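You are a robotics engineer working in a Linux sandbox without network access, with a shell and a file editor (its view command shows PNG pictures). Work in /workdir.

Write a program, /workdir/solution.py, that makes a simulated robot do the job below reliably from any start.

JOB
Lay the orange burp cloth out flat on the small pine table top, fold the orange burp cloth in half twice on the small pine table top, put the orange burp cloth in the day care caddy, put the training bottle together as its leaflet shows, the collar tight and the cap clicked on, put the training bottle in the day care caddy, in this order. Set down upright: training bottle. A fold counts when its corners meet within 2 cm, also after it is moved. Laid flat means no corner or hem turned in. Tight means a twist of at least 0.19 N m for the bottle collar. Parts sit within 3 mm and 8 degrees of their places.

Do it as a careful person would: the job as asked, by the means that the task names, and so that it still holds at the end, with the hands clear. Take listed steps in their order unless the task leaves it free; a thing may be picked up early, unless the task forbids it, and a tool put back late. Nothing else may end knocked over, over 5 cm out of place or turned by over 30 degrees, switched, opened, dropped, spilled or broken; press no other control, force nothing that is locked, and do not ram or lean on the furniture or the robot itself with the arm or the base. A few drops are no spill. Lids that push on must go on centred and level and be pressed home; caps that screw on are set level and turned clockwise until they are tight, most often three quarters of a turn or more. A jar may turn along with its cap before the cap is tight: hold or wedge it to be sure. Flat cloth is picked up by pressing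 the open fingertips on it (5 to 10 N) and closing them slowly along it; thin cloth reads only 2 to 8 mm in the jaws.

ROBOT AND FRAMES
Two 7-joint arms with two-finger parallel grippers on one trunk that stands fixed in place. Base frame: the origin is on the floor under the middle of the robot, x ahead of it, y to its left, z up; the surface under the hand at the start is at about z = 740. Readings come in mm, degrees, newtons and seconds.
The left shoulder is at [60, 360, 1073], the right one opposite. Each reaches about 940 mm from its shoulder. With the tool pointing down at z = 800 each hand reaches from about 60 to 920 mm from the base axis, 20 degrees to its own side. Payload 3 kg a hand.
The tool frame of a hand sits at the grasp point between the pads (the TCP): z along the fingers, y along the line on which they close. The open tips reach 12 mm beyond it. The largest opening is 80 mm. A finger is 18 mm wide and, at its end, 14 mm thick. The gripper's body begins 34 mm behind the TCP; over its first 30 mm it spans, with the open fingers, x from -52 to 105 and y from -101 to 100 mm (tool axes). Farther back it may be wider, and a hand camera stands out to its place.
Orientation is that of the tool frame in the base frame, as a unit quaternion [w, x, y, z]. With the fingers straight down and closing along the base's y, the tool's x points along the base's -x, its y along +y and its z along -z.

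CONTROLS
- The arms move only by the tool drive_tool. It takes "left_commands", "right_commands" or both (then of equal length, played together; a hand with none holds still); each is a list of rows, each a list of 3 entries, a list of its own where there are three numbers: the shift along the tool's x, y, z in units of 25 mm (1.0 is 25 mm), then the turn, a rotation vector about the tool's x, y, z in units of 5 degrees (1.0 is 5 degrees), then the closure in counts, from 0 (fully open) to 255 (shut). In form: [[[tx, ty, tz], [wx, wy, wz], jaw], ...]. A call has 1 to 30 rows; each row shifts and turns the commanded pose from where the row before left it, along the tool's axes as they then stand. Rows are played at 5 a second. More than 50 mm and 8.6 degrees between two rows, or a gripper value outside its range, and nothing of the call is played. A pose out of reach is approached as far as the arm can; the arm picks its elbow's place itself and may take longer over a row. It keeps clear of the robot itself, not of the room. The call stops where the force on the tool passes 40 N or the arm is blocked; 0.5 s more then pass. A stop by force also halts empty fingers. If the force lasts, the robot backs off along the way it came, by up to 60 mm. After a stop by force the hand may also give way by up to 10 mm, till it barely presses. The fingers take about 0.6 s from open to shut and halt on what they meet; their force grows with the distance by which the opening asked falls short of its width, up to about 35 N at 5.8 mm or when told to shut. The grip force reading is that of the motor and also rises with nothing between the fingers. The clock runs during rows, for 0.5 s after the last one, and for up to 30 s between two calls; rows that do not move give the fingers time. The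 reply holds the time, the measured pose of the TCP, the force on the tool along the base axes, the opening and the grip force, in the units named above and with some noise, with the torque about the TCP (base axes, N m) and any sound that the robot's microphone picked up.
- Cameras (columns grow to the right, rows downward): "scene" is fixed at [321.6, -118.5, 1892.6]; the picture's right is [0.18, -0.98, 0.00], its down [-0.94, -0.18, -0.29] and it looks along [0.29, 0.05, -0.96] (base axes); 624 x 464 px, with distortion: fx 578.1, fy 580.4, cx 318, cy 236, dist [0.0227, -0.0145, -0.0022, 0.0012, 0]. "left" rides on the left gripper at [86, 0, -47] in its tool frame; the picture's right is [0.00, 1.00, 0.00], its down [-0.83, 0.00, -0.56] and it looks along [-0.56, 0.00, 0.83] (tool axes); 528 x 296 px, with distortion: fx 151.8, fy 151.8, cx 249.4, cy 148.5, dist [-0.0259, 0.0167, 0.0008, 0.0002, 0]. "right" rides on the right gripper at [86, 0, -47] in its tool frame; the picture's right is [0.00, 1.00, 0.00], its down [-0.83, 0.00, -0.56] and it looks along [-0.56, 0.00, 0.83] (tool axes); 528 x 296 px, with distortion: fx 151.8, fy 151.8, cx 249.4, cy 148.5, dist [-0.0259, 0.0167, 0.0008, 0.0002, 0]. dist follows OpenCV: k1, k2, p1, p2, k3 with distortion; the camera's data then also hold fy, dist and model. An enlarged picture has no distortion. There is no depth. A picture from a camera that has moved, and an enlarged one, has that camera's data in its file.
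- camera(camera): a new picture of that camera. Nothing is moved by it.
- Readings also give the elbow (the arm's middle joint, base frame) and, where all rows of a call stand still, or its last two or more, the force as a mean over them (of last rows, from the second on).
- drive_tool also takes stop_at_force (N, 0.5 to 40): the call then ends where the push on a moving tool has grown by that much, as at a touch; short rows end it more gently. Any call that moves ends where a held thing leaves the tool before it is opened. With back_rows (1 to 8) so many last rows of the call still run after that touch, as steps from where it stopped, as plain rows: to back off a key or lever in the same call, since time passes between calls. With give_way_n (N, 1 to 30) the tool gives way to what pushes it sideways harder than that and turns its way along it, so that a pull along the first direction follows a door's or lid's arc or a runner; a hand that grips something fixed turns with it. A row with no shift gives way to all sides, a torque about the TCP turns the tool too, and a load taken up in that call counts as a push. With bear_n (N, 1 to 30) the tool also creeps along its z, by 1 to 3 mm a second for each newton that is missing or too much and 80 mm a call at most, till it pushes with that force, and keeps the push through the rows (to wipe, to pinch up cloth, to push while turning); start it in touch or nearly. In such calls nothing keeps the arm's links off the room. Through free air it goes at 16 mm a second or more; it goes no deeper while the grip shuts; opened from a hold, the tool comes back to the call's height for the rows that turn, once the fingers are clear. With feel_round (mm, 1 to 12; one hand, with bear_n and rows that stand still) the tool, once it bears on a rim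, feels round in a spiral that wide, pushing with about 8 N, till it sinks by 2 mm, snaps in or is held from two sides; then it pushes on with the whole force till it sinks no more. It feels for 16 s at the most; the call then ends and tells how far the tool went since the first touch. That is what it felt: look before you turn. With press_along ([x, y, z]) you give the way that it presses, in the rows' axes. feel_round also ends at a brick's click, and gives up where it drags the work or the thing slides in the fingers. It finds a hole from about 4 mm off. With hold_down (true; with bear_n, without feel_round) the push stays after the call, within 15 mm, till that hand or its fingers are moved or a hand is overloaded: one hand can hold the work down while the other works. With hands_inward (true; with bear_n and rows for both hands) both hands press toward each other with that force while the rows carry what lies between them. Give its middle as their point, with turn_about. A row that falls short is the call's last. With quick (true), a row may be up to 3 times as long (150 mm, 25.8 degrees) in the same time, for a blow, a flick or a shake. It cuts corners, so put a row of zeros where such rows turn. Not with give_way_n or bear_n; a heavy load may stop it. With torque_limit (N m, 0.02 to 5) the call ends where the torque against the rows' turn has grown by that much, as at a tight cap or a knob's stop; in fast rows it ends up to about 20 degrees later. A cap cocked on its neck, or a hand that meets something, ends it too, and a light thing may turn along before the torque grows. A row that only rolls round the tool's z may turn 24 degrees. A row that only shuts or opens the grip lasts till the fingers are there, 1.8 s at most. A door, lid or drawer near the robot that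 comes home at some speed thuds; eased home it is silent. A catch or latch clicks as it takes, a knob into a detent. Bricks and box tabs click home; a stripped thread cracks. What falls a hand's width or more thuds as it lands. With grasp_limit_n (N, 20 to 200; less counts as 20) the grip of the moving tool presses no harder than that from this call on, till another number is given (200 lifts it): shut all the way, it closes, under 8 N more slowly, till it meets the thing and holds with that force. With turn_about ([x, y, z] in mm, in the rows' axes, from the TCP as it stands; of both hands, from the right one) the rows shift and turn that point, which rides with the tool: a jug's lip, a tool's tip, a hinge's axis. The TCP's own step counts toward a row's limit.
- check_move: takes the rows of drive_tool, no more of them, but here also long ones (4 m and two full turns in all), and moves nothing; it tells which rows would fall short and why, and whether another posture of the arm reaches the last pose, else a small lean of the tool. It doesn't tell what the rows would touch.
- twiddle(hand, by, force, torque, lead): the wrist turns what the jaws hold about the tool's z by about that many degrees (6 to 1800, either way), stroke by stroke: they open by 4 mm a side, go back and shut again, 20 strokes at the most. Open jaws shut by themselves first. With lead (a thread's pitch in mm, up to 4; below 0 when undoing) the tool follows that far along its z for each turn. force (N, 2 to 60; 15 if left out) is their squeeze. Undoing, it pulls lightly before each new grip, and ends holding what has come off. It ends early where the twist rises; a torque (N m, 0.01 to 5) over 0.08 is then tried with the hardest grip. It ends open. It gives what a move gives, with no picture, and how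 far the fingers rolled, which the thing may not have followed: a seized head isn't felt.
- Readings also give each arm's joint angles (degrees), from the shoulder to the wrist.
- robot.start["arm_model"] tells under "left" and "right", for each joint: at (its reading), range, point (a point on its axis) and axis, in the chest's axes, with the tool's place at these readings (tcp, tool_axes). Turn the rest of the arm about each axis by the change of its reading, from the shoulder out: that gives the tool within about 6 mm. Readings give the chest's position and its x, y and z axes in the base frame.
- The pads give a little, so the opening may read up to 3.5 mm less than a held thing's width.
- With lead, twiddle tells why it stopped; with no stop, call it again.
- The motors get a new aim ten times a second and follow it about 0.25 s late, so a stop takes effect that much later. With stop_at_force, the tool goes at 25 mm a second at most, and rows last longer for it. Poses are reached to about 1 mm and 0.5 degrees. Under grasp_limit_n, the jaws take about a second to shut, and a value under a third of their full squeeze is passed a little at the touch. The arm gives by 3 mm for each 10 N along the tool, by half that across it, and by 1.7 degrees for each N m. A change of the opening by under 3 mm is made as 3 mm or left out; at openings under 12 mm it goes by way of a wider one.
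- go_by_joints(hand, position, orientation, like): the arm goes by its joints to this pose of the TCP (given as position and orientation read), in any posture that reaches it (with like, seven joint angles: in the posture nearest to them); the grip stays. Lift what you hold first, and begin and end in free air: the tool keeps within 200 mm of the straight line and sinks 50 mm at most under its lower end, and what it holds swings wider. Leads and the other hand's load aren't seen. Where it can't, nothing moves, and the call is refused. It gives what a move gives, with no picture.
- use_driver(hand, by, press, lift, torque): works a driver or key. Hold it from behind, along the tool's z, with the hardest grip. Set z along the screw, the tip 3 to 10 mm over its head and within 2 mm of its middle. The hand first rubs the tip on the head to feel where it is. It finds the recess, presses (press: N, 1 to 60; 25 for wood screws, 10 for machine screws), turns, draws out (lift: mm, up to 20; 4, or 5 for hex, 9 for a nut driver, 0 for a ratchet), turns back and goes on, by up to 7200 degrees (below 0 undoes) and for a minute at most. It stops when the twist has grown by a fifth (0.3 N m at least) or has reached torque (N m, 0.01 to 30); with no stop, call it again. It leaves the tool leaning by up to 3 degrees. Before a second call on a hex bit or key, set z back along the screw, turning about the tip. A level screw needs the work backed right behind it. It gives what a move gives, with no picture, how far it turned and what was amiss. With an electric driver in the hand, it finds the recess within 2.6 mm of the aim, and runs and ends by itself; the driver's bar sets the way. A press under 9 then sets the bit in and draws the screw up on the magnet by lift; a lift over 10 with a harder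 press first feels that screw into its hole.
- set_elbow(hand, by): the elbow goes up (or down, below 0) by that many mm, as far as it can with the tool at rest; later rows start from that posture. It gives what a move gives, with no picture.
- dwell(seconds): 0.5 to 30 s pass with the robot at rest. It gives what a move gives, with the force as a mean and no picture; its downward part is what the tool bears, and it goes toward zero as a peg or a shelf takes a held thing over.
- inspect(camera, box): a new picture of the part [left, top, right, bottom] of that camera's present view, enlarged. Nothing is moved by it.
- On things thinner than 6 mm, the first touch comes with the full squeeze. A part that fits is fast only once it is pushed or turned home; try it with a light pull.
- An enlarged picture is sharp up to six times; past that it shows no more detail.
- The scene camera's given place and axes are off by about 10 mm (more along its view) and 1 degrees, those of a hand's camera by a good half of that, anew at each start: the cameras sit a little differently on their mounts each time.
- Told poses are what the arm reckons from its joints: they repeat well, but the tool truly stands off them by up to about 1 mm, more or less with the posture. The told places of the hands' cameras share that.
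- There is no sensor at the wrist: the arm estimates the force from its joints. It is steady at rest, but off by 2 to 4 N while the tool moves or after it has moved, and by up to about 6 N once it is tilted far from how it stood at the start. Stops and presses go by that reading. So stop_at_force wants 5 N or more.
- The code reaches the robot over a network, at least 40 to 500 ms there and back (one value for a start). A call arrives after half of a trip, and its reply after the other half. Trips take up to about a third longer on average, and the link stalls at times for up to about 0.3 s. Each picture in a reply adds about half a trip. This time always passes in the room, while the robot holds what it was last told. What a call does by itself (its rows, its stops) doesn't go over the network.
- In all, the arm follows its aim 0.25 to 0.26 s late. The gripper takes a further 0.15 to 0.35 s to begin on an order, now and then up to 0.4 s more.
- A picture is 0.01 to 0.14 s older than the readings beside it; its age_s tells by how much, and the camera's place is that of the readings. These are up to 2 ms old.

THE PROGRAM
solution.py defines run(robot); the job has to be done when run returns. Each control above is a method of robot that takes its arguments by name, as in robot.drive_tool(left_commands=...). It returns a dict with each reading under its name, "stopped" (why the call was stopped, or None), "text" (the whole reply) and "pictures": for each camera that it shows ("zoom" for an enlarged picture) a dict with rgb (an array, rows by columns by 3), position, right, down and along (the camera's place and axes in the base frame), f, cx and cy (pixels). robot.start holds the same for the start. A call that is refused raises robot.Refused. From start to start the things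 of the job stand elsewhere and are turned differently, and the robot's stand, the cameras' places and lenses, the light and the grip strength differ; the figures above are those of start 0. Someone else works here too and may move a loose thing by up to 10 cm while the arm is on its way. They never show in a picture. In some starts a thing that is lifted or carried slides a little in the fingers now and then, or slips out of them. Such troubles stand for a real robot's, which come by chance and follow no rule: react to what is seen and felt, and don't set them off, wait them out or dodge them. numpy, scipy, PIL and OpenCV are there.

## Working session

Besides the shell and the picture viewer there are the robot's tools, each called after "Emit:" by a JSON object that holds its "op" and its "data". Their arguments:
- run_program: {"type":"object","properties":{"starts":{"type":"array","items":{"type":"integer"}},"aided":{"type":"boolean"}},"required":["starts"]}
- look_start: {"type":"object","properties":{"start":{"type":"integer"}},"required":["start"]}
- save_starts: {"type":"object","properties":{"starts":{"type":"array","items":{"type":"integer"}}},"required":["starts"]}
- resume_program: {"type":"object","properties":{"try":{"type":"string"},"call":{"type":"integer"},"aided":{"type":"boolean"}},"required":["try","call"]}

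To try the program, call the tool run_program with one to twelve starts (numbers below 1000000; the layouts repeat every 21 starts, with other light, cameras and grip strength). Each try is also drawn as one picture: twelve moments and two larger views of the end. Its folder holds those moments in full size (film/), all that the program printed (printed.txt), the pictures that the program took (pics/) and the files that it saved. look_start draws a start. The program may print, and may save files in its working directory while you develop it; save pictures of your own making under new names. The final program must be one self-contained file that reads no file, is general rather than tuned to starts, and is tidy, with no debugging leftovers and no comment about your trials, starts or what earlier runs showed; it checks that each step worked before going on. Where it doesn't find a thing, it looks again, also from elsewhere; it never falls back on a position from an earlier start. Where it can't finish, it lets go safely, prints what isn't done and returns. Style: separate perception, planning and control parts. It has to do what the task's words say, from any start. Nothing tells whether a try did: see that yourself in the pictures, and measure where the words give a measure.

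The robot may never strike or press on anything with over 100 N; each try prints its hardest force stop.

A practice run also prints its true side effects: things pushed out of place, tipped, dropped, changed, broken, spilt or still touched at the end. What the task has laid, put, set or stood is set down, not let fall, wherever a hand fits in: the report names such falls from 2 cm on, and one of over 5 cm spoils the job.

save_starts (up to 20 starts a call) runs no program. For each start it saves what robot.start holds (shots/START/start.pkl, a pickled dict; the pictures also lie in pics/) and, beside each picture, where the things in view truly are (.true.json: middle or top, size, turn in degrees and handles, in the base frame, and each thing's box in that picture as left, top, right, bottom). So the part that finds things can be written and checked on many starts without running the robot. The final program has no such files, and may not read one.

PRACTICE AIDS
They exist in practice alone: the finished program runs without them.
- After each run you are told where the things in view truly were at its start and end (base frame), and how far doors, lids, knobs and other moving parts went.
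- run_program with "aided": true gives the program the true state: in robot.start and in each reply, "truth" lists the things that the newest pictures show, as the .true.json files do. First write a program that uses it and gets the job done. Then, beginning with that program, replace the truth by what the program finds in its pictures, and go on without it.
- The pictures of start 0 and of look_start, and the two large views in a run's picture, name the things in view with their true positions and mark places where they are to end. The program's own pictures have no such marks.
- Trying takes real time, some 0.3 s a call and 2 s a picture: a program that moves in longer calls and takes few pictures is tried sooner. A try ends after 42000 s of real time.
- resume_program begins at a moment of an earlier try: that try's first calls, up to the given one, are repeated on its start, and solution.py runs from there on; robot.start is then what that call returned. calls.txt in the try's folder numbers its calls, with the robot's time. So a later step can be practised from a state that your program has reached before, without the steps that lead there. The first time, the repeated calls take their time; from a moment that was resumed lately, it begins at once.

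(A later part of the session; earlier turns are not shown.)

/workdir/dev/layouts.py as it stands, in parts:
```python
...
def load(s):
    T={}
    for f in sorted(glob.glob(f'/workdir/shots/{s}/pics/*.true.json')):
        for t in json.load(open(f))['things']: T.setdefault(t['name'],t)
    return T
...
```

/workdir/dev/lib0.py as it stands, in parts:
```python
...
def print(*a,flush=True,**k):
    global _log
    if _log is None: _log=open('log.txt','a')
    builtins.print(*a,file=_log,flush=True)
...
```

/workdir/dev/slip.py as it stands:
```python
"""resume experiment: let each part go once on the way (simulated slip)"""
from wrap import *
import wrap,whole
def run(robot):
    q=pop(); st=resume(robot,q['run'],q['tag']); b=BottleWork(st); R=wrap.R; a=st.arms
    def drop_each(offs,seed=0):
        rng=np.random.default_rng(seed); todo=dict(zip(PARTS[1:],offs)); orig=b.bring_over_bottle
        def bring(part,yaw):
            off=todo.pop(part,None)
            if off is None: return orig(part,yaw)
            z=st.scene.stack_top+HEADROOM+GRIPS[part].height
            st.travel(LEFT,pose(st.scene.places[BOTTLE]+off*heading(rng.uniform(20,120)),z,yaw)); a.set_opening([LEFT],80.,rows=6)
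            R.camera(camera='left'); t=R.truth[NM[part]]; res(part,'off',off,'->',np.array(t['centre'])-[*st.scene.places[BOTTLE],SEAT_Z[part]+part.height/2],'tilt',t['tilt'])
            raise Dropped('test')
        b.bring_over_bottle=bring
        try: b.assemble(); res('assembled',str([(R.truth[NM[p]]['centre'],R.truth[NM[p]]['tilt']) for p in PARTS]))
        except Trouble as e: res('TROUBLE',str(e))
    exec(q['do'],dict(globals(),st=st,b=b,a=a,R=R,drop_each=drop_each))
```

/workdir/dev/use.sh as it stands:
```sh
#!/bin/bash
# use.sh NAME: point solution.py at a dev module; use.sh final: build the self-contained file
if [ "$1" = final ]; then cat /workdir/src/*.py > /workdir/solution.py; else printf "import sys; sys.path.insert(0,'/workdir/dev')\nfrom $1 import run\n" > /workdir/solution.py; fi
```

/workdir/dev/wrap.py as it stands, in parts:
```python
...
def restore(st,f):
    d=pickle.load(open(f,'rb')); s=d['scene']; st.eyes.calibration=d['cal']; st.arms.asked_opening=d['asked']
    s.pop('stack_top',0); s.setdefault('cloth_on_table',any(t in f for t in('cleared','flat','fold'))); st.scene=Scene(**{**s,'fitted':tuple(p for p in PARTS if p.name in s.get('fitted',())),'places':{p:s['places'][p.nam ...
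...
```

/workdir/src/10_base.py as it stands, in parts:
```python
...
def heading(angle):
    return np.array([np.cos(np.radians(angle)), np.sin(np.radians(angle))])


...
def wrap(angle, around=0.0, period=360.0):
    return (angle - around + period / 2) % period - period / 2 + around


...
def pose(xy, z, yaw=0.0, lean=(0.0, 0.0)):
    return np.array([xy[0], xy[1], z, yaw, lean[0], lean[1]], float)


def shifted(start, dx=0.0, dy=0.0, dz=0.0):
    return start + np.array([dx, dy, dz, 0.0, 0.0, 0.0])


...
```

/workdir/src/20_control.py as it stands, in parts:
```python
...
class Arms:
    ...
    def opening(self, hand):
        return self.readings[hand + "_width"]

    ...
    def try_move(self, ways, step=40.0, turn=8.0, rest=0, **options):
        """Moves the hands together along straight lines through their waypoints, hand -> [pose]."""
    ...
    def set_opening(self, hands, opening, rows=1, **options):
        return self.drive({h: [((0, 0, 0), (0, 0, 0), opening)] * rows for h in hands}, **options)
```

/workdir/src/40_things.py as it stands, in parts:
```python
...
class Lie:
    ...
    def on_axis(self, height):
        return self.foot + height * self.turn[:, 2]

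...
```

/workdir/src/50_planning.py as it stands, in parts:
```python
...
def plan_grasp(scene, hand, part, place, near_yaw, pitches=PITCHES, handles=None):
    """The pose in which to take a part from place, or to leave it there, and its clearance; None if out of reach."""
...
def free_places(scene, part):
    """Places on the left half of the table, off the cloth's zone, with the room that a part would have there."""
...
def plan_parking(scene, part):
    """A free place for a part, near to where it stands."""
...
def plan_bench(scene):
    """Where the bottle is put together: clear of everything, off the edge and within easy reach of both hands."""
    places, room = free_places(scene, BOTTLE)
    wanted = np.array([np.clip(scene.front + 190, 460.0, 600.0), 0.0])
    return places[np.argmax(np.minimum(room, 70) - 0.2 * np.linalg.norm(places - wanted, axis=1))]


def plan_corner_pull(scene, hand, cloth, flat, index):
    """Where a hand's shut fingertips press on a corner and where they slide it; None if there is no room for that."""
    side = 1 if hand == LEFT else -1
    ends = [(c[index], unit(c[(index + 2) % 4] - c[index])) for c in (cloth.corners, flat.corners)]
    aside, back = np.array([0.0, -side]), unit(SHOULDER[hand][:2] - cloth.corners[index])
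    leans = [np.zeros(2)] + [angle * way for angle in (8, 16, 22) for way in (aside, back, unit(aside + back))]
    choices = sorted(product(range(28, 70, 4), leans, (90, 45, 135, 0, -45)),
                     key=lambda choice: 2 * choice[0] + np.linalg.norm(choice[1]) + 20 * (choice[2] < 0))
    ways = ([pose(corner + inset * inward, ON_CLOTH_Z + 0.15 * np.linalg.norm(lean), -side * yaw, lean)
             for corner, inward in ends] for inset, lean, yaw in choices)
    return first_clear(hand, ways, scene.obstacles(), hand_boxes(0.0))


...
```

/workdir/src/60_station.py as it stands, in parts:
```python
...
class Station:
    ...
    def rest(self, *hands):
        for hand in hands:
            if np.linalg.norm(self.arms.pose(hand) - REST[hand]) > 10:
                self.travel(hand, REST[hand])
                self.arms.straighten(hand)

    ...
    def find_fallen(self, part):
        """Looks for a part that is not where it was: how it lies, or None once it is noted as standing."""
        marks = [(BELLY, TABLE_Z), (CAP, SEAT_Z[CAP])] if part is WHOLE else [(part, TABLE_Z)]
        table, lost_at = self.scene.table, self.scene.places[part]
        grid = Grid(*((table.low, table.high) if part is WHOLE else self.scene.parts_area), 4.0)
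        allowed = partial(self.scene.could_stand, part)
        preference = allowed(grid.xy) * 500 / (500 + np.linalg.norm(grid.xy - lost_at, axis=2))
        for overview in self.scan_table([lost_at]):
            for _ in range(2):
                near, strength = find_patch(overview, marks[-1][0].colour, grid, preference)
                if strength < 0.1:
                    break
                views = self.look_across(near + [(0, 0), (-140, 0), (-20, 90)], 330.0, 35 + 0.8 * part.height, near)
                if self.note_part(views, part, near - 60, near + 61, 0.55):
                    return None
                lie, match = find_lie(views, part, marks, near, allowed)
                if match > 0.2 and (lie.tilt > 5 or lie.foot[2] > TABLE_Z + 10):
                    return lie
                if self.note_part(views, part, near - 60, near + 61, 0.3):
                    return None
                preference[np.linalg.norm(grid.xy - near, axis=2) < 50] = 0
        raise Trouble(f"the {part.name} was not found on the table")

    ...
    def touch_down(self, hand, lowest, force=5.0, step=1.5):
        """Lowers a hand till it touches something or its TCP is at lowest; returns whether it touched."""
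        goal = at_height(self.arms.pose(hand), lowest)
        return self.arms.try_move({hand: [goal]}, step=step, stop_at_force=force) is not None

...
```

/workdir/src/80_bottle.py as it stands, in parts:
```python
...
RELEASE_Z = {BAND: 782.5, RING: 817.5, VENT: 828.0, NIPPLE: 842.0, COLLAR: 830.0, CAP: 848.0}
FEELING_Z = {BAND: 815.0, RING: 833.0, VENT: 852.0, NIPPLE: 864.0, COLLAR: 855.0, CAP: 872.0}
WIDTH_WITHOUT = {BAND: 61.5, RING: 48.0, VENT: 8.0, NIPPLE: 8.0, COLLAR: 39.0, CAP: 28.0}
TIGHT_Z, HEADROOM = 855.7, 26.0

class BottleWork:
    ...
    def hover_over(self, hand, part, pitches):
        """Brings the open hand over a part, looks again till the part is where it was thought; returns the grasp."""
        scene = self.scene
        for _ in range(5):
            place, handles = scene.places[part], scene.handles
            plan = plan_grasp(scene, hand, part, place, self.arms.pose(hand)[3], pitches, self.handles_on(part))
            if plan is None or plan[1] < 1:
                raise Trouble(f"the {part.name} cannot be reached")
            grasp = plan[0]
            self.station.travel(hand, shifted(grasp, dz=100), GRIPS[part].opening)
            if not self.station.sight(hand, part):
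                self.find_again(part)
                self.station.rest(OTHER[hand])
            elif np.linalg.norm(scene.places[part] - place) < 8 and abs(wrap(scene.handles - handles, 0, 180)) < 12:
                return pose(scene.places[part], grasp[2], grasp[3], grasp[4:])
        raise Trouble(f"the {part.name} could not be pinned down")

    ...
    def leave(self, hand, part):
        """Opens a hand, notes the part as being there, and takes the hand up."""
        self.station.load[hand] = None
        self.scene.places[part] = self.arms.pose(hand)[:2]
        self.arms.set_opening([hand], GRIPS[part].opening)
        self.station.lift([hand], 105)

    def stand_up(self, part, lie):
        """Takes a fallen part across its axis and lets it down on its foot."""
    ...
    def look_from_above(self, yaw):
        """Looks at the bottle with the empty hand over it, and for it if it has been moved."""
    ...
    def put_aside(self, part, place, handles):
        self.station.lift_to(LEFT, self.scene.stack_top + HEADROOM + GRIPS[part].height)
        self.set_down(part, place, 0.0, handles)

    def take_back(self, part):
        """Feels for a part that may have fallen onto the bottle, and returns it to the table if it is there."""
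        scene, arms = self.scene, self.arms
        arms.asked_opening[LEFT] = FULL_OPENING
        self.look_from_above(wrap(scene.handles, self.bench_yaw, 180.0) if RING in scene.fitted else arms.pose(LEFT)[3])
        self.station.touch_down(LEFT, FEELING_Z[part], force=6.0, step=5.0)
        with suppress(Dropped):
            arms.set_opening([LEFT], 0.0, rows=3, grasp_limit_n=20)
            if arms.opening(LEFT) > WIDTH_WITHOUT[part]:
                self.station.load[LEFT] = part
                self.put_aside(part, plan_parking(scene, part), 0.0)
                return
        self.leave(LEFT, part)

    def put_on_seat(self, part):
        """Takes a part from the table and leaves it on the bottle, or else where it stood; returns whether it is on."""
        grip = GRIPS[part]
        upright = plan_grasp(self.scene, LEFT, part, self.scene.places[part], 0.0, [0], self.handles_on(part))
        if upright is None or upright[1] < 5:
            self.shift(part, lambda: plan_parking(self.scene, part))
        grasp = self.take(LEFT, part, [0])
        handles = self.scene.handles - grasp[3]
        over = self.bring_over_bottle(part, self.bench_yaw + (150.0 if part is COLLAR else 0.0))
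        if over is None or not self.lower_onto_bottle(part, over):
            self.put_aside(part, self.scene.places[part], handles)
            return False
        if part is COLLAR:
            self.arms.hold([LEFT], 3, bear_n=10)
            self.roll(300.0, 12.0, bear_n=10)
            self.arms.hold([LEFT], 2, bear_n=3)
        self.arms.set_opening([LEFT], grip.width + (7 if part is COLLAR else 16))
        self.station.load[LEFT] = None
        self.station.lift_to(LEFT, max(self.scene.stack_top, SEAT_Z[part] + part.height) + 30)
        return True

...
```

```bash
cd /workdir && cat dev/wrap.py; d=$(ls -d runs/135*); echo $d; ls $d; tail -40 $d/steps.log | cut -c1-200
```

```text
"""dev wrapper: logging, truth checks, step selection"""
from devlib import *
import cv2,traceback
K=build(); globals().update({k:v for k,v in K.__dict__.items() if not k.startswith('__')})
NM=dict(zip(PARTS,['training bottle','name band','handle ring','air vent','bottle nipple','bottle collar','travel cap']))
R=None
def fmt(a):
    if isinstance(a,np.ndarray) and a.size>24: return '.'
    if isinstance(a,np.ndarray): return np.array2string(a,precision=1,suppress_small=True).replace('\n','')
    if isinstance(a,(float,np.floating)): return '%.2f'%a
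    if isinstance(a,(tuple,list)): return '('+' '.join(map(fmt,a))+')'
    if isinstance(a,Part): return a.name
    if isinstance(a,Lie): return 'Lie%s t%d b%d'%(fmt(a.foot),a.tilt,a.toward)
    if isinstance(a,Box): return 'Box%s%s%.1f'%(fmt(a.centre),fmt(a.size),a.yaw)
    if isinstance(a,Cloth): return '%.3f %s %s'%(a.area/CLOTH_SIZE.prod(),fmt(a.box),str(a.corners.round().astype(int).tolist()).replace(' ',''))
    if isinstance(a,(str,int,bool,np.bool_)) or a is None: return str(a)
    return '.'
def log(*a):
    t=' '.join(x for x in map(fmt,a) if x not in('.','(.)','(. .)')); print('#',t,file=R.f,flush=True); print(R.n,t,file=open('steps.log','a'))
def trace(owner,name,after=None,enter=False):
    fn=getattr(owner,name)
    def w(*a,**k):
        if enter: log('>',name,*a)
        try: r=fn(*a,**k)
        except Trouble as e: log('!',name,*a,str(e)); raise
        log(name,*a,'->',r,*([after(r,*a,**k)] if after else [])); return r
    setattr(owner,name,w)
def true_part(p):
    t=R.truth.get(NM[p]); return t and (np.array(t['centre'][:2]),t['foot_top_z'][0],t['tilt'])
def part_err(r,views,m,*_,**k):
    t=true_part(m[0][0]); return t and ('err',r[0]-t[0],'tz',t[1],'tilt',t[2])
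def cloth_truth(*a):
    t=R.truth.get('orange burp cloth')
    if not t: return ''
    C=np.array(t['own_corners']); d=lambda i,j:int(round(np.linalg.norm(C[i]-C[j])))
    return 'TRUE %s top %d %s gaps %s'%(str(C.round().astype(int).tolist()).replace(' ',''),t['top_z'],t['lies_open'],[d(0,1),d(3,2)]+[max(d(i,j) for i in range(4) for j in range(i))])
def setup(robot):
    global R
    R=Proxy(robot)
    trace(K,'find_upright',part_err); trace(K,'find_handles',lambda *a:(R.truth.get('handle ring',{}).get('yaw'),R.truth.get('bottle collar',{}).get('foot_top_z')))
    fc=Arms.can_follow
    def cf(s,h,t): r=fc(s,h,t); log('can_follow',h,len(t),r); return r
    Arms.can_follow=cf
    for n in('find_table','find_caddy','find_leaflet','plan_parking','plan_bench','plan_low_carry','find_hem','find_halves'): trace(K,n)
    trace(K,'find_patch'); trace(K,'find_lie',lambda r,v,p,*a:('mid',r[0].on_axis(p.height/2),'true',str({k:v for k,v in R.truth.get(NM.get(p,'training bottle'),{}).items() if k in('centre','tilt')})))
    trace(K,'find_cloth',cloth_truth); trace(K,'find_front_edge',lambda *a:('true',R.truth['small pine table top']['top'][0]-360.))
    for c in (BottleWork,getattr(K,'ClothWork',None)):
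        for n in list(vars(c)) if c else []:
            if not n.startswith('_') and callable(getattr(c,n)) and n not in('look_at_bottle','handles_on','look','check_fold','lies_flat','slide','measure_overhang','scoop_at_edge','fold'): trace(c,n)
    trace(Station,'let_go',enter=True)
    return R
def keep(st,tag):
    pickle.dump(dict(cal=st.eyes.calibration,scene=st.scene.__dict__|{'places':{p.name:v for p,v in st.scene.places.items()},'fitted':[p.name for p in st.scene.fitted],**{k:getattr(st.scene,k).__dict__ for k in('table','caddy','leaflet')}},asked=st.arms.asked_opening,n=R.n),open(f'state_{tag}.pk','wb')); log('KEEP',tag,R.n)
def restore(st,f):
    d=pickle.load(open(f,'rb')); s=d['scene']; st.eyes.calibration=d['cal']; st.arms.asked_opening=d['asked']
    s.pop('stack_top',0); s.setdefault('cloth_on_table',any(t in f for t in('cleared','flat','fold'))); st.scene=Scene(**{**s,'fitted':tuple(p for p in PARTS if p.name in s.get('fitted',())),'places':{p:s['places'][p.name] for p in (*PARTS,WHOLE) if p.name in s['places']},**{k:Box(**s[k]) for k in('table','caddy','leaflet')}})
def pop():
    q=json.load(open('/workdir/dev/queue.json')); json.dump(q[1:],open('/workdir/dev/queue.json','w')); return q[0]
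def res(*a):
    print(os.path.basename(os.getcwd())[:3],*[fmt(x) if not isinstance(x,(dict,)) else x for x in a],file=open('/workdir/dev/results.txt','a'))
def resume(robot,run,tag):
    st=Station(setup(robot)); restore(st,f'/workdir/runs/{run}/state_{tag}.pk'); st.arms.readings.update(R.dwell(seconds=0.5)); return st
SC=[]
def snap(P=None,hf=200):
    """zoomed scene picture about P; returns the true corners"""
    if not SC: SC.append(R.camera(camera='scene')['pictures']['scene'])
    s=SC[0]; P=np.array(R.truth['orange burp cloth']['centre'] if P is None else P,float)-s['position']; d=P@s['along']
    u,v=s['cx']+s['f']*(P@s['right'])/d,s['cy']+s['f']*(P@s['down'])/d; h=s['f']*hf/d
    R.inspect(camera='scene',box=[int(max(0,u-h*1.34)),int(max(0,v-h)),int(min(624,u+h*1.34)),int(min(464,v+h))])
    return np.array(R.truth['orange burp cloth']['own_corners'])
def ints(a): return str(np.round(a).astype(int).tolist()).replace(' ','')
runs/135_start258
calls.log
calls.txt
film
film.png
moves.pk
pics
printed.txt
solution.py
steps.log
408 plan_low_carry left [ 563.3   90.3  791.9 -112.9    7.7   18.2] [ 575.1  109.3  792.5 -111.     7.2   18.7] nipple -> ([ 575.1  109.3  791.9 -111.     7.2   18.7])
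414 leave left nipple -> None
414 set_down nipple [575.1 109.3] -20.00 193.19 -> None
415 find_upright ((nipple 740.00)) [555.5  89.2] [596.5 130.2] -> ([575.8 108.7] 0.78) (err [ 0.8 -0.3] tz 740.00 tilt 0)
415 shift nipple -> None
418 find_upright ((nipple 740.00)) [555.8  88.7] [596.8 129.7] -> ([575.8 108.7] 0.77) (err [ 0.8 -0.3] tz 740.00 tilt 0)
418 hover_over left nipple (0) -> [ 575.8  108.7  775.5 -111.    -0.    -0. ]
422 take left nipple (0) -> [ 575.8  108.7  775.5 -111.    -0.    -0. ]
422 plan_low_carry left [ 576.3  108.7  789.5 -110.9    0.2   -0. ] [537.7  -7.6 911.5 -82.6   0.    0. ] nipple -> ()
426 find_upright ((name band 744.00) (handle ring 818.00)) [517.7 -27.6] [558.7  13.4] -> ([538.   -7.9] 0.43) (err [-0.  -0.9] tz 745.00 tilt 0)
426 find_handles [538.   -7.9] 818.00 -> 82.00 (-99.00 (740.00 764.00))
426 find_upright ((nipple 876.30)) [513. -32.] [562.  17.] 2.00 -> ([537.2  -8.5] 0.58) (err [ 0.2 -0.5] tz 876.00 tilt 0)
426 offset_in_hand nipple -> 0.56
426 bring_over_bottle nipple -82.58 -> [538.   -7.9 911.5 -82.6   0.    0. ]
429 lower_onto_bottle nipple [538.   -7.9 911.5 -82.6   0.    0. ] -> True
432 put_on_seat nipple -> True
435 find_upright ((name band 744.00) (handle ring 818.00)) [518.  -27.9] [559.   13.1] -> ([538.   -8.1] 0.43) (err [-0.  -1.1] tz 745.00 tilt 0)
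435 find_handles [538.   -8.1] 818.00 -> 80.00 (-99.00 (740.00 764.00))
435 look_from_above -82.59 ->
435 find_upright ((nipple 840.00)) [526.  -20.1] [551.    4.9] -> ([538.2  -9.6] 0.69) (err [ 0.2 -1.6] tz 841.00 tilt 0)
435 sits_right nipple -> True
435 fit nipple -> None
438 find_upright ((collar 740.00)) [723.  357.3] [764.  398.3] -> ([741.5 376.8] 0.77) (err [ 0.5 -0.2] tz 740.00 tilt 0)
438 hover_over left collar (0) -> [741.5 376.8 762.  -83.5   0.   -0. ]
442 take left collar (0) -> [741.5 376.8 762.  -83.5   0.   -0. ]
442 plan_low_carry left [741.5 376.4 775.6 -83.5   0.2   0.2] [546.7   2.8 925.   67.4   0.    0. ] collar -> ([566.8 120.4 775.6  26.7   0.    0. ])
448 ! put_on_seat collar test
451 leave left collar -> None
455 find_upright ((name band 744.00) (handle ring 818.00)) [518.  -28.1] [559.   12.9] -> ([538.   -7.9] 0.33) (err [-0.  -0.9] tz 745.00 tilt 0)
455 find_handles [538.   -7.9] 818.00 -> 82.00 (-99.00 (833.00 893.00))
455 look_from_above -100.00 ->
460 leave left collar -> None
460 take_back collar -> None
470 find_patch -> ([534.1  -4.7] 0.81)
486 find_upright (. . .) ((collar 740.00)) [474.1 -64.7] [595.1  56.3] -> ([551.8  12.6] 0.09) (err [14.8  3.6] tz 832.00 tilt 41)
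486 find_lie (. . .) collar ((collar 740.00)) [534.1  -4.7] -> (Lie[545.6  13.4 776.6] t70 b285 0.20) (mid [548.5   2.5 780.7] true {'centre': [537.0, 9.0, 862.0], 'tilt': 41})
488 ! stand_up collar Lie[545.6  13.4 776.6] t70 b285 there is no way to stand the collar up
488 ! find_again collar there is no way to stand the collar up
488 ! fit collar there is no way to stand the collar up
488 ! assemble there is no way to stand the collar up
```

```bash
cd /workdir && d=runs/135_start258; grep -nE "^(45[3-9]|460) " $d/calls.log | cut -c1-260; sed -n 1,3p $d/calls.log | cut -c1-300; ls $d/pics | tail -40 | head -30; grep -n "drop\|slip\|left the" runs/1[1-3]*/steps.log | grep "!" | grep -v "! fit\|! assemble" | cut -c1-170 | head -40
```

```text
642:453 1106.8 drive_tool  l[21] [537.6, -8.7, 949.9] F[0.1, -1.4, -2.3] Tz-0.14 w80.2 g0.0 E[210, 269, 1349] ["left joints allow a turn about the tool's z of: [180.0, -190.0]"]
643:454 1107.7 drive_tool  l[1] [537.1, -8.0, 946.7] F[-1.4, -1.6, -2.3] Tz-0.1 w80.2 g0.1 E[210, 269, 1349] ["left joints allow a turn about the tool's z of: [180.0, -190.0]"]
644:455 None inspect {'camera': 'left', 'box': [54, 77, 412, 278]} 
648:456 1112.5 drive_tool {'stop_at_force': 6.0} l[19] [537.6, -8.2, 855.3] F[0.5, -0.5, 1.8] Tz0.02 w80.2 g0.1 E[246, 247, 1316] ["left joints allow a turn about the tool's z of: [180.0, -220.0]"]
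649:457 1116.0 drive_tool {'grasp_limit_n': 20} l[3] [537.9, -8.5, 856.6] F[0.2, -2.2, 3.8] Tz-0.1 w33.1 g17.3 E[246, 248, 1317] ["left joints allow a turn about the tool's z of: [180.0, -220.0]"]
650:458 1117.3 drive_tool  l[1] [537.7, -8.2, 855.9] F[-0.1, -1.6, 0.5] Tz-0.06 w72.2 g0.1 E[246, 248, 1316] ["left joints allow a turn about the tool's z of: [180.0, -220.0]"]
651:459 1118.4 drive_tool  l[2] [537.8, -8.2, 866.1] F[-0.2, -1.2, 0.3] Tz-0.04 w72.2 g0.0 E[242, 250, 1320] ["left joints allow a turn about the tool's z of: [180.0, -220.0]"]
652:460 1119.9 drive_tool  l[4] [537.6, -7.9, 961.1] F[0.1, 0.3, -0.1] Tz-0.05 w72.2 g0.0 E[203, 270, 1352] ["left joints allow a turn about the tool's z of: [180.0, -180.0]"]
1 455.9 dwell {'seconds': 0.5} 
2 457.7 go_by_joints {'hand': 'right'} r[0] [619.2, -336.6, 964.0] F[-0.3, 1.3, -1.6] Tz-0.06 w80.2 g0.0 E[202, -339, 1366] J[9, 12, -1, 121, -27, 54, -65] 
3 459.0 drive_tool  r[3] [570.4, -319.6, 963.5] F[-0.9, 0.9, 1.0] Tz-0.04 w80.2 g0.0 E[154, -353, 1386] J[4, 2, 1, 133, 0, 44, -85] ["right joints allow a turn about the tool's z of: [200.0, -120.0]"]
696_zoom.json
696_zoom.png
705_zoom.json
705_zoom.png
708_zoom.json
708_zoom.png
724_zoom.json
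724_zoom.png
728_zoom.json
728_zoom.png
731_zoom.json
731_zoom.png
734_zoom.json
734_zoom.png
738_zoom.json
738_zoom.png
741_zoom.json
741_zoom.png
752_zoom.json
752_zoom.png
755_zoom.json
755_zoom.png
764_zoom.json
764_zoom.png
773_zoom.json
773_zoom.png
776_zoom.json
776_zoom.png
786_left.json
786_left.png
runs/113_start219/steps.log:16:40 ! set_down bottle [753.9 391.2] 0.00 186.29 something slipped out of a hand
runs/113_start219/steps.log:20:63 ! find_dropped left bottle the bottle was not found standing on the table
runs/115_start222/steps.log:103:375 ! set_down bottle [455.3   0.1] 0.00 253.97 something slipped out of a hand
runs/115_start222/steps.log:123:423 ! bring_over_bottle name band -87.34 something slipped out of a hand
runs/115_start224/steps.log:215:572 ! find_dropped right training bottle a hand did not get where it was sent (out of reach)
runs/116_start218/steps.log:174:419 ! bring_over_bottle collar 69.11 something slipped out of a hand
runs/117_start232/steps.log:81:317 ! set_down bottle [504.3   0.4] -14.00 98.27 something slipped out of a hand
runs/117_start249/steps.log:33:71 ! set_down air vent [416.2 169.7] 0.00 150.02 something slipped out of a hand
runs/117_start249/steps.log:177:471 ! bring_over_bottle nipple -87.18 something slipped out of a hand
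runs/131_start256/steps.log:87:324 ! set_down bottle [504.5  -0.5] -7.00 201.13 something slipped out of a hand
runs/131_start256/steps.log:235:641 ! bring_over_bottle cap -84.42 something slipped out of a hand
runs/131_start256/steps.log:236:641 ! put_on_seat cap something slipped out of a hand
runs/131_start257/steps.log:166:480 ! bring_over_bottle air vent -86.87 something slipped out of a hand
runs/131_start257/steps.log:167:480 ! put_on_seat air vent something slipped out of a hand
runs/131_start263/steps.log:75:286 ! set_down bottle [455.5  -0. ] -14.00 219.39 something slipped out of a hand
runs/131_start263/steps.log:92:334 ! bring_over_bottle name band -87.39 something slipped out of a hand
runs/131_start263/steps.log:93:334 ! put_on_seat name band something slipped out of a hand
runs/135_start258/steps.log:36:93 ! bring_over_bottle name band -82.30 something slipped out of a hand
runs/135_start258/steps.log:37:93 ! put_on_seat name band something slipped out of a hand
runs/135_start258/steps.log:150:378 ! put_on_seat nipple something slipped out of a hand
```

```bash
cd /workdir/dev && cat t_up.py | head -30; cat > t_near.py <<'E'
from wrap import *
import sys
class S: pass
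st=S(); st.eyes=S(); st.arms=S()
rng=np.random.default_rng(0)
for run in ('131_start258','131_start253','131_start259'):
  for i,(tag,part) in enumerate(zip(['packed','band','ring','vent','nipple','collar'],PARTS[1:])):
    restore(st,f'/workdir/runs/{run}/state_{tag}.pk'); sc=st.scene
    if tag=='packed': sc.places[BOTTLE]=plan_bench(sc)
    out=[]
    rmin=32+part.profile[0][0]
    for d in (rmin+2,rmin+15,rmin+30,rmin+50):
        ok=0
        for a in range(0,360,30):
            sc.places[part]=sc.places[BOTTLE]+d*heading(a)
            h=None
            if part is RING: h=sc.handles=(a+90+rng.uniform(-1,1)*min(90,20+(d-62)*2.5))
            p=plan_grasp(sc,LEFT,part,sc.places[part],0,PITCHES,h); ok+= p is not None and p[1]>=1
        out.append(ok)
    print(run,sc.places[BOTTLE].round(),part.name,out,flush=True)
E
timeout 550 python t_near.py
```

```text
from t_plan import *
rng=np.random.default_rng(0)
for part,tilt in((NIPPLE,115),(CAP,105),(BOTTLE,90),(VENT,130),(COLLAR,90)):
  for early in (0,1):
    out=[]; t=time.time()
    for s in range(21):
        sc,C=scene_of(s); sc.cloth_on_table=bool(early)
        if not early:
            sc.places[BOTTLE]=plan_bench(sc) if part is not BOTTLE else sc.places[BOTTLE]
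            if part is not BOTTLE:
              for p in PARTS[1:PARTS.index(part)]: del sc.places[p]; sc.fitted+=(p,)
        elif cloth_zone_gap(sc,part,sc.places[part])>0: continue
        lie=Lie.resting(part,sc.places[part],tilt,int(rng.integers(360)),740 if tilt else 758)
        w=next(plan_standing_up(sc,LEFT,part,lie),None)
        if w is None:
            B=np.vstack([hand_boxes(FALLEN_GRIPS[part].opening), WRIST_BOX]); R=plan_rolls(LEFT,part,lie,B)
            out.append('[%d %d d%d]'%(len(R),sum(clearance(sc.obstacles([part]),[r[0]],B)>4 for r in R),np.linalg.norm(lie.foot[:2]-[60,360]))); continue
        p0,p1=(p[4:]@heading(p[3]) for p in(w[2],w[-2])); out.append('%d'%(tilt-abs(p0-p1)+.5))
    print(part.name,tilt,early,'%.1fs'%((time.time()-t)/21),*out)
131_start258 [535.  -1.] name band [np.int64(0), np.int64(11), np.int64(12), np.int64(12)]
131_start258 [456.  -1.] handle ring [np.int64(0), np.int64(1), np.int64(9), np.int64(12)]
131_start258 [456.  -1.] air vent [np.int64(0), np.int64(0), np.int64(6), np.int64(12)]
131_start258 [456.  -1.] nipple [np.int64(0), np.int64(0), np.int64(9), np.int64(12)]
131_start258 [457.  -1.] collar [np.int64(0), np.int64(4), np.int64(9), np.int64(12)]
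131_start258 [463.  -4.] cap [np.int64(0), np.int64(3), np.int64(10), np.int64(12)]
131_start253 [585.   2.] name band [np.int64(0), np.int64(12), np.int64(12), np.int64(12)]
131_start253 [506.   1.] handle ring [np.int64(0), np.int64(2), np.int64(5), np.int64(12)]
131_start253 [506.   0.] air vent [np.int64(0), np.int64(0), np.int64(7), np.int64(11)]
131_start253 [506.   0.] nipple [np.int64(0), np.int64(0), np.int64(8), np.int64(11)]
131_start253 [506.   0.] collar [np.int64(0), np.int64(4), np.int64(8), np.int64(12)]
131_start253 [507.  -4.] cap [np.int64(0), np.int64(4), np.int64(10), np.int64(12)]
131_start259 [535.  -0.] name band [np.int64(0), np.int64(11), np.int64(12), np.int64(12)]
131_start259 [455.  -1.] handle ring [np.int64(0), np.int64(3), np.int64(9), np.int64(12)]
131_start259 [455.  -1.] air vent [np.int64(0), np.int64(0), np.int64(7), np.int64(11)]
131_start259 [455.  -1.] nipple [np.int64(0), np.int64(0), np.int64(8), np.int64(12)]
131_start259 [455.  -1.] collar [np.int64(0), np.int64(4), np.int64(9), np.int64(12)]
131_start259 [458.  -1.] cap [np.int64(0), np.int64(3), np.int64(10), np.int64(12)]
```

```bash
cd /workdir && d=runs/135_start258; grep -nE "inspect" $d/calls.txt | tail -14 | cut -c1-100; python -c "
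from PIL import Image
import glob
fs=sorted(glob.glob('$d/pics/7[2-7]*_zoom.png'))[-10:]
print(fs)
W=Image.new('RGB',(2000,1200))
for i,f in enumerate(fs):
    im=Image.open(f); im.thumbnail((500,400)); W.paste(im,(i%4*500,i//4*400))
W.save('view/a.png')"
```

```text
672:672 1021.7 s inspect
675:675 1024.3 s inspect
679:679 1028.1 s inspect
682:682 1031.7 s inspect
693:693 1046.3 s inspect
696:696 1048.8 s inspect
704:704 1061.9 s inspect
713:713 1071.4 s inspect
716:716 1076.1 s inspect
733:733 1107.9 s inspect
745:745 1130.2 s inspect
753:753 1141.7 s inspect
756:756 1144.4 s inspect
764:764 1156.8 s inspect
['runs/135_start258/pics/728_zoom.png', 'runs/135_start258/pics/731_zoom.png', 'runs/135_start258/pics/734_zoom.png', 'runs/135_start258/pics/738_zoom.png', 'runs/135_start258/pics/741_zoom.png', 'runs/135_start258/pics/752_zoom.png', 'runs/135_start258/pics/755_zoom.png', 'runs/135_start258/pics/764_zoom.png', 'runs/135_start258/pics/773_zoom.png', 'runs/135_start258/pics/776_zoom.png']
```

View /workdir/view/a.png

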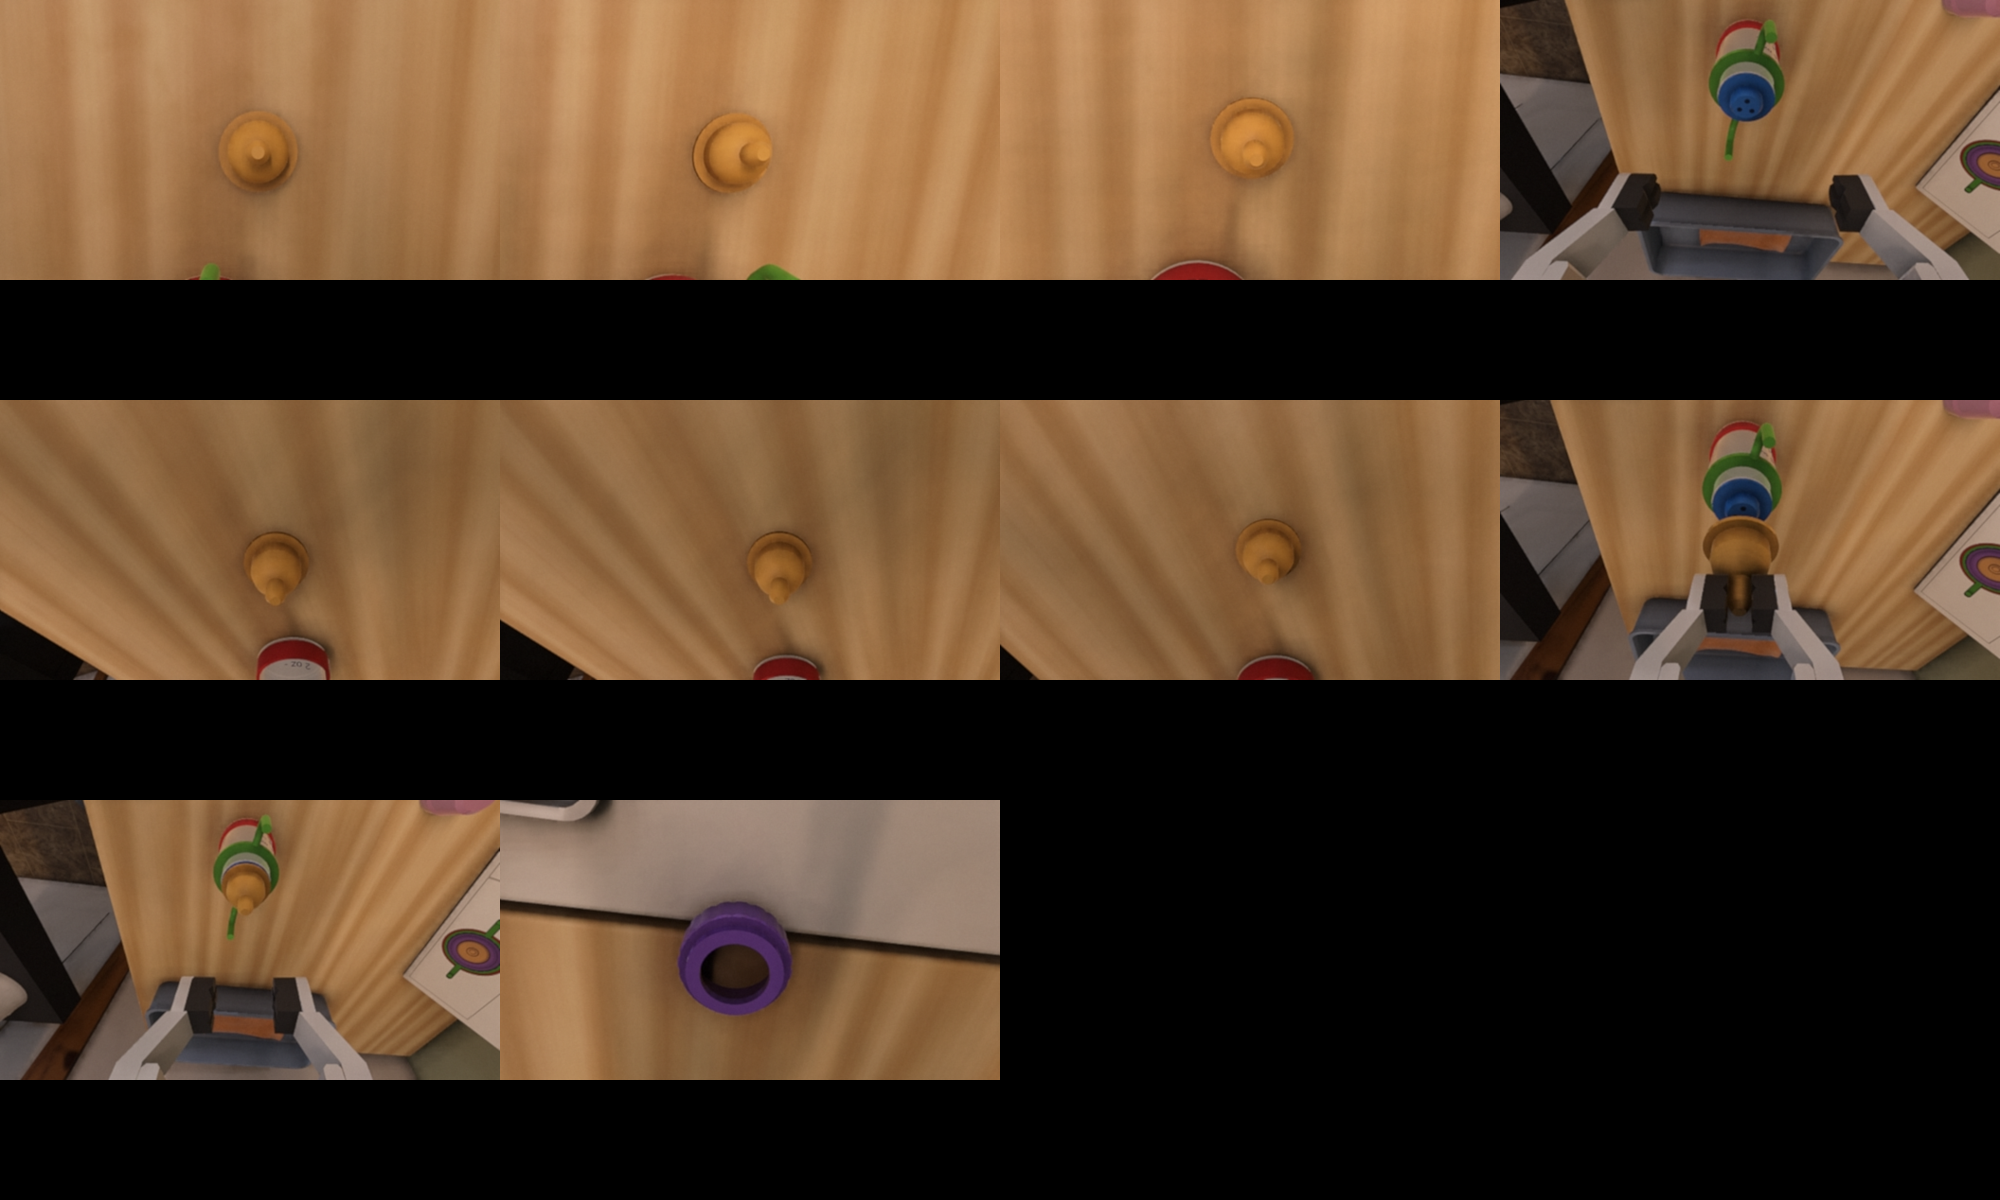

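```bash
cd /workdir && d=runs/135_start258; ls $d/film; python -c "
from PIL import Image
import glob
W=Image.new('RGB',(1600,700))
W.paste(Image.open('$d/pics/786_left.png').crop((130,40,400,296)).resize((700,664)),(0,0))
im=Image.open('$d/film.png'); print(im.size); w,h=im.size; im=im.crop((0,int(h*.55),w,h)); im.thumbnail((900,700)); W.paste(im,(700,0))
W.save('view/a.png')"
```

```text
00_454s.png
01_506s.png
02_533s.png
03_593s.png
04_658s.png
05_694s.png
06_772s.png
07_813s.png
08_901s.png
09_1000s.png
10_1055s.png
11_1162s.png
(1280, 1000)
```

View /workdir/view/a.png

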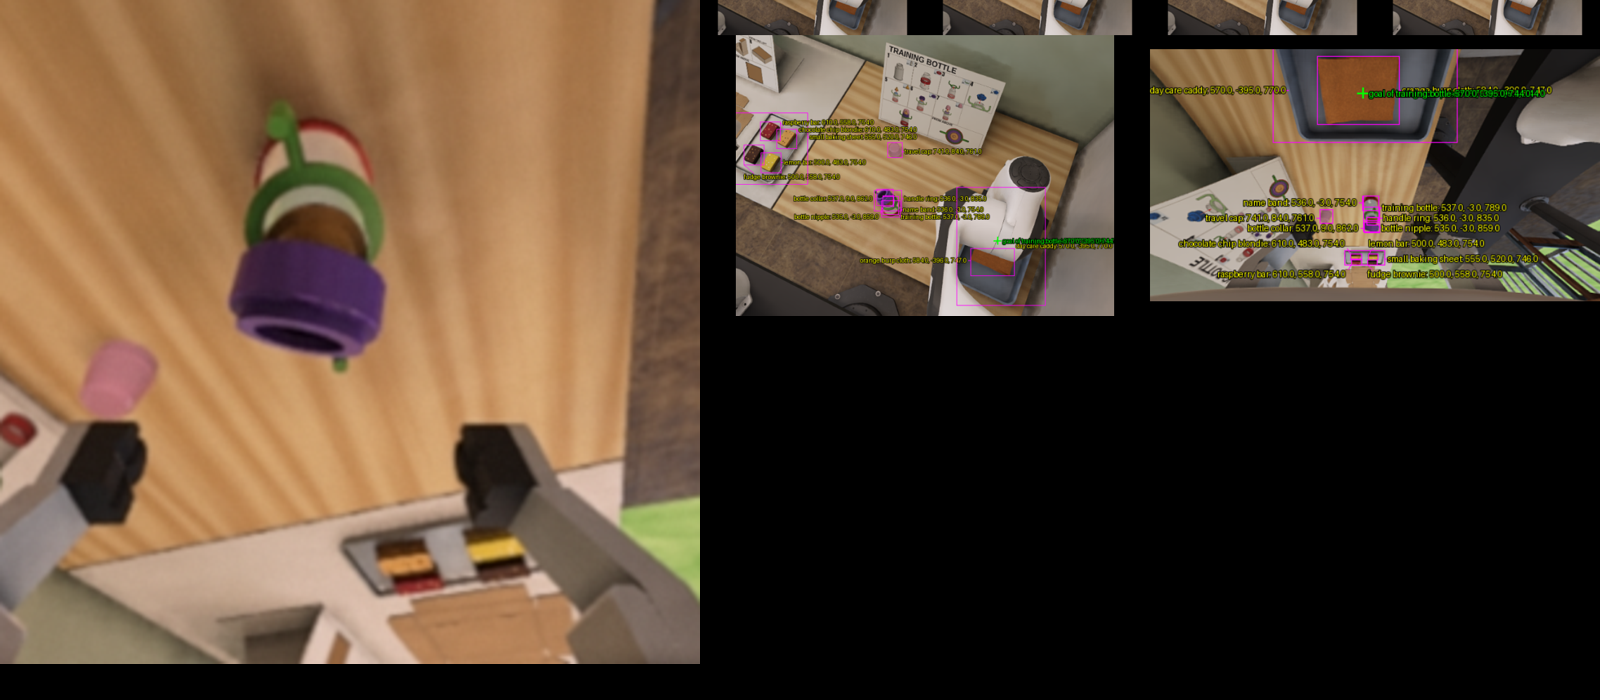

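```bash
cd /workdir && cat dev/ed.py && cp -r src data/src_ctx14 && python - <<'E'
import re
def sub(f,a,b):
    s=open(f).read(); assert s.count(a)==1,(a,s.count(a)); open(f,'w').write(s.replace(a,b))
B='src/80_bottle.py'; P='src/50_planning.py'
sub(B,'COLLAR: 855.0, CAP: 872.0}','COLLAR: 858.0, CAP: 872.0}')
s=open(B).read(); i=s.index('    def take_back'); j=s.index('    def put_on_seat')
s=s[:i]+'''    def reach_around_bottle(self, z):
        """Lowers the open fingers on either side of the bottle, clear of its handles."""
        scene, arms = self.scene, self.arms
        arms.asked_opening[LEFT] = FULL_OPENING
        self.look_from_above(wrap(scene.handles if RING in scene.fitted else arms.pose(LEFT)[3], self.bench_yaw, 180.0))
        self.station.touch_down(LEFT, z, force=6.0, step=5.0)
        return arms.pose(LEFT)

    def take_back(self, part):
        """Feels for a part that may have fallen onto the bottle, and returns it to the table if it is there."""
        middle = self.reach_around_bottle(FEELING_Z[part])
        with suppress(Dropped):
            for aside in np.outer((0, 12, -12), heading(middle[3])):
                self.arms.set_opening([LEFT], FULL_OPENING)
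                self.arms.try_move({LEFT: [shifted(middle, *aside)]}, step=5.0)
                self.arms.set_opening([LEFT], WIDTH_WITHOUT[part] - 1.5, rows=3, grasp_limit_n=20)
                if self.arms.opening(LEFT) > WIDTH_WITHOUT[part]:
                    self.arms.set_opening([LEFT], 0.0)
                    self.station.load[LEFT] = part
                    self.put_aside(part, plan_parking(self.scene, part), 0.0)
                    return
        self.leave(LEFT, part)

    def make_room(self, part):
        """Slides the bottle by its neck away from a part that has fallen beside it."""
        self.station.rest(RIGHT)
        neck = self.reach_around_bottle(NECK_Z)
        with suppress(Dropped):
            self.arms.set_opening([LEFT], 0.0, rows=3, grasp_limit_n=20)
        with suppress(Dropped):
            self.arms.try_move({LEFT: [pose(plan_room(self.scene, part), neck[2] + 1, neck[3])]}, step=6.0)
        self.leave(LEFT, BOTTLE)

'''+s[j:]
open(B,'w').write(s)
sub(B,'TIGHT_Z, HEADROOM = 855.7, 26.0','NECK_Z, TIGHT_Z, HEADROOM = 844.5, 855.7, 26.0')
sub(B,'''        for _ in range(5):
            self.station.rest(LEFT, RIGHT)
            lie = self.station.find_fallen(part)
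            if lie is None:
                return
            self.stand_up(part, lie)
''','''        places = self.scene.places
        for _ in range(6):
            self.station.rest(LEFT, RIGHT)
            lie = self.station.find_fallen(part)
            if part in PARTS[1:] and np.linalg.norm(places[part] - places[BOTTLE]) < 100:
                self.make_room(part)
            elif lie is not None:
                self.stand_up(part, lie)
            else:
                return
''')
sub('src/60_station.py','''                    return lie
''','''                    self.scene.places[part] = lie.on_axis(part.height / 2)[:2]
                    return lie
''')
sub('src/60_station.py','Looks for a part that is not where it was: how it lies, or None once it is noted as standing.','Looks for a part that is not where it was and notes its place; returns how it lies, or None if it stands.')
sub(P,'''def plan_corner_pull''','''def plan_room(scene, part):
    """A free place to which the bottle can slide without passing a part that is beside it."""
    places, room = free_places(scene, BOTTLE)
    ways = places - scene.places[BOTTLE]
    usable = (ways @ (scene.places[part] - scene.places[BOTTLE]) < 0) & (places[:, 1] > -25)
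    return places[np.argmax(np.minimum(room, 85) - 0.2 * np.linalg.norm(ways, axis=1) + 1000 * usable)]


def plan_corner_pull''')
E
python - <<'E'
s=open('/workdir/dev/slip.py').read()
s=s.replace("rng.uniform(20,120)","rng.uniform(20,120) if off<30 else rng.uniform(0,360)")
open('/workdir/dev/slip.py','w').write(s)
E
python dev/q.py 131_start258 packed "drop_each([None,3,52,None,14,12],0)"; dev/use.sh slip
```

```text
import re
def sub(f,a,b):
    f='/workdir/src/'+f if not f.startswith('/') else f
    s=open(f).read(); assert s.count(a)==1,(f,a[:60],s.count(a)); open(f,'w').write(s.replace(a,b))
def fn(f,name,new):
    """replace a whole def (method or function) by new text"""
    f='/workdir/src/'+f; L=open(f).read().split('\n')
    idx=[i for i,l in enumerate(L) if re.match(r'\s*def %s\('%name,l)]; assert len(idx)==1,(f,name,idx)
    i=idx[0]; ind=len(L[i])-len(L[i].lstrip()); j=i+1
    while j<len(L) and (not L[j].strip() or len(L[j])-len(L[j].lstrip())>ind): j+=1
    while not L[j-1].strip(): j-=1
    if not new.strip():
        while j<len(L)-1 and not L[j].strip(): j+=1
        L[i:j]=[]
    else: L[i:j]=new.strip('\n').split('\n')
    open(f,'w').write('\n'.join(L))
```

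Emit:
{"op": "resume_program", "data": {"try": "131_start258", "call": 278, "aided": true}}

```text
start 258: the program ran to its end; ended at 1145 s after 447 calls; force stops 0; side effects: none; picture: runs/136_start258/film.png
truly, at the start (base frame, mm): orange burp cloth middle [548.0, -111.0, 751.0], its own corners [[453.0, -210.0, 741.0], [689.0, -277.0, 746.0], [645.0, -9.0, 741.0], [406.0, 54.0, 742.0]], 60% lying open; small pine table top top [710.0, -82.0, 740.0], turned 90.0 degrees; day caddy top [570.0, -395.0, 744.0], turned -90.0 degrees; training bottle middle [638.0, 298.0, 789.0], turned 152.0 degrees; name band middle [759.0, 211.0, 749.0], turned 62.0 degrees; handle ring middle [455.0, 172.0, 757.0], turned 56.0 degrees; air vent middle [477.0, 317.0, 751.0], turned 66.0 degrees; bottle nipple middle [637.0, 177.0, 758.0], turned 46.0 degrees; bottle collar middle [741.0, 377.0, 752.0], turned 99.0 degrees; travel cap middle [741.0, 84.0, 761.0], turned -97.0 degrees; day care caddy middle [570.0, -395.0, 770.0], turned -90.0 degrees; bottle leaflet middle [943.0, 0.0, 873.0], turned -88.0 degrees; lemon bar middle [500.0, 483.0, 754.0], turned -89.0 degrees
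truly, at the end (base frame, mm): orange burp cloth middle [584.0, -396.0, 747.0], its own corners [[494.0, -335.0, 745.0], [492.0, -338.0, 745.0], [502.0, -333.0, 748.0], [486.0, -333.0, 746.0]], 27% lying open; small pine table top top [710.0, -82.0, 740.0], turned 90.0 degrees; day caddy top [570.0, -395.0, 744.0], turned -90.0 degrees; training bottle middle [671.0, -24.0, 789.0], turned 113.0 degrees; name band middle [671.0, -24.0, 754.0], turned 4.0 degrees; handle ring middle [671.0, -24.0, 835.0], turned 61.0 degrees; air vent middle [671.0, -24.0, 839.0], turned -19.0 degrees; bottle nipple middle [605.0, 91.0, 758.0], turned 56.0 degrees; bottle collar middle [671.0, -24.0, 838.0], turned 179.0 degrees; travel cap middle [756.0, 110.0, 764.0], turned -171.0 degrees; bottle leaflet middle [943.0, 0.0, 873.0], turned -88.0 degrees; day care caddy middle [570.0, -395.0, 770.0], turned -90.0 degrees; chocolate chip blondie middle [610.0, 483.0, 754.0], turned -93.0 degrees
```

```bash
cd /workdir && grep ^136 dev/results.txt; grep -E "make_room|take_back|stand_up|! " runs/136*/steps.log | cut -c1-200
```

```text
136 handle ring off 3 -> [-79.   -1.7 -78. ] tilt 0
136 air vent off 52 -> [ -7.6  97.1 -88. ] tilt 0
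136 collar off 14 -> [ 7.4  4.2 25.5] tilt 35
136 cap off 12 -> [  84.9  134.8 -101.5] tilt 104
136 TROUBLE there is no way to stand the cap up
55 ! put_on_seat handle ring test
75 take_back handle ring -> None
113 make_room handle ring -> None
178 ! put_on_seat air vent test
207 make_room air vent -> None
297 ! put_on_seat collar test
317 take_back collar -> None
406 ! put_on_seat cap test
426 take_back cap -> None
447 ! stand_up cap Lie[749.3 129.7 767.1] t100 b290 there is no way to stand the cap up
447 ! find_again cap there is no way to stand the cap up
447 ! fit cap there is no way to stand the cap up
447 ! assemble there is no way to stand the cap up
```

```bash
cd /workdir/dev && timeout 570 python t_up.py 2>&1 | tail -12
```

```text
nipple 115 0 0.3s 45 40 [13 5 d781] [16 2 d613] 60 40 50 40 [32 2 d598] 50 [32 0 d664] 50 60 40 50 70 40 [5 0 d839] 50 40 40
nipple 115 1 0.0s 45 40 45 [20 0 d676] [12 0 d456] 40 [23 0 d573] 40
cap 105 0 0.5s [20 0 d774] 50 45 40 55 [21 3 d634] [18 2 d752] 45 [5 5 d800] [8 8 d822] [14 0 d779] 40 45 50 40 [16 10 d737] 25 45 [22 0 d766] 55 [22 16 d757]
cap 105 1 0.0s [17 1 d667]
bottle 90 0 0.0s 10 5 15 5 [4 2 d735] 15 0 0 0 0 0 [2 1 d285] [12 0 d599] 0 [3 0 d762] 5 0 15 10 10 10
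bottle 90 1 0.0s 10 5 0 0 0 0 10 10 0 0 0 0 0 0
air vent 130 0 0.3s 85 70 55 75 55 65 55 75 60 55 70 65 [12 10 d583] [10 0 d707] 75 80 80 55 85 55 [16 0 d398]
air vent 130 1 0.3s [20 5 d508] 55 [9 9 d421]
collar 90 0 0.5s 25 20 45 30 20 [28 0 d637] [34 15 d686] 45 30 20 40 35 [9 1 d810] 30 [16 5 d698] 15 25 10 30 30 20
collar 90 1 0.6s 45 40 [34 10 d478] 15
```

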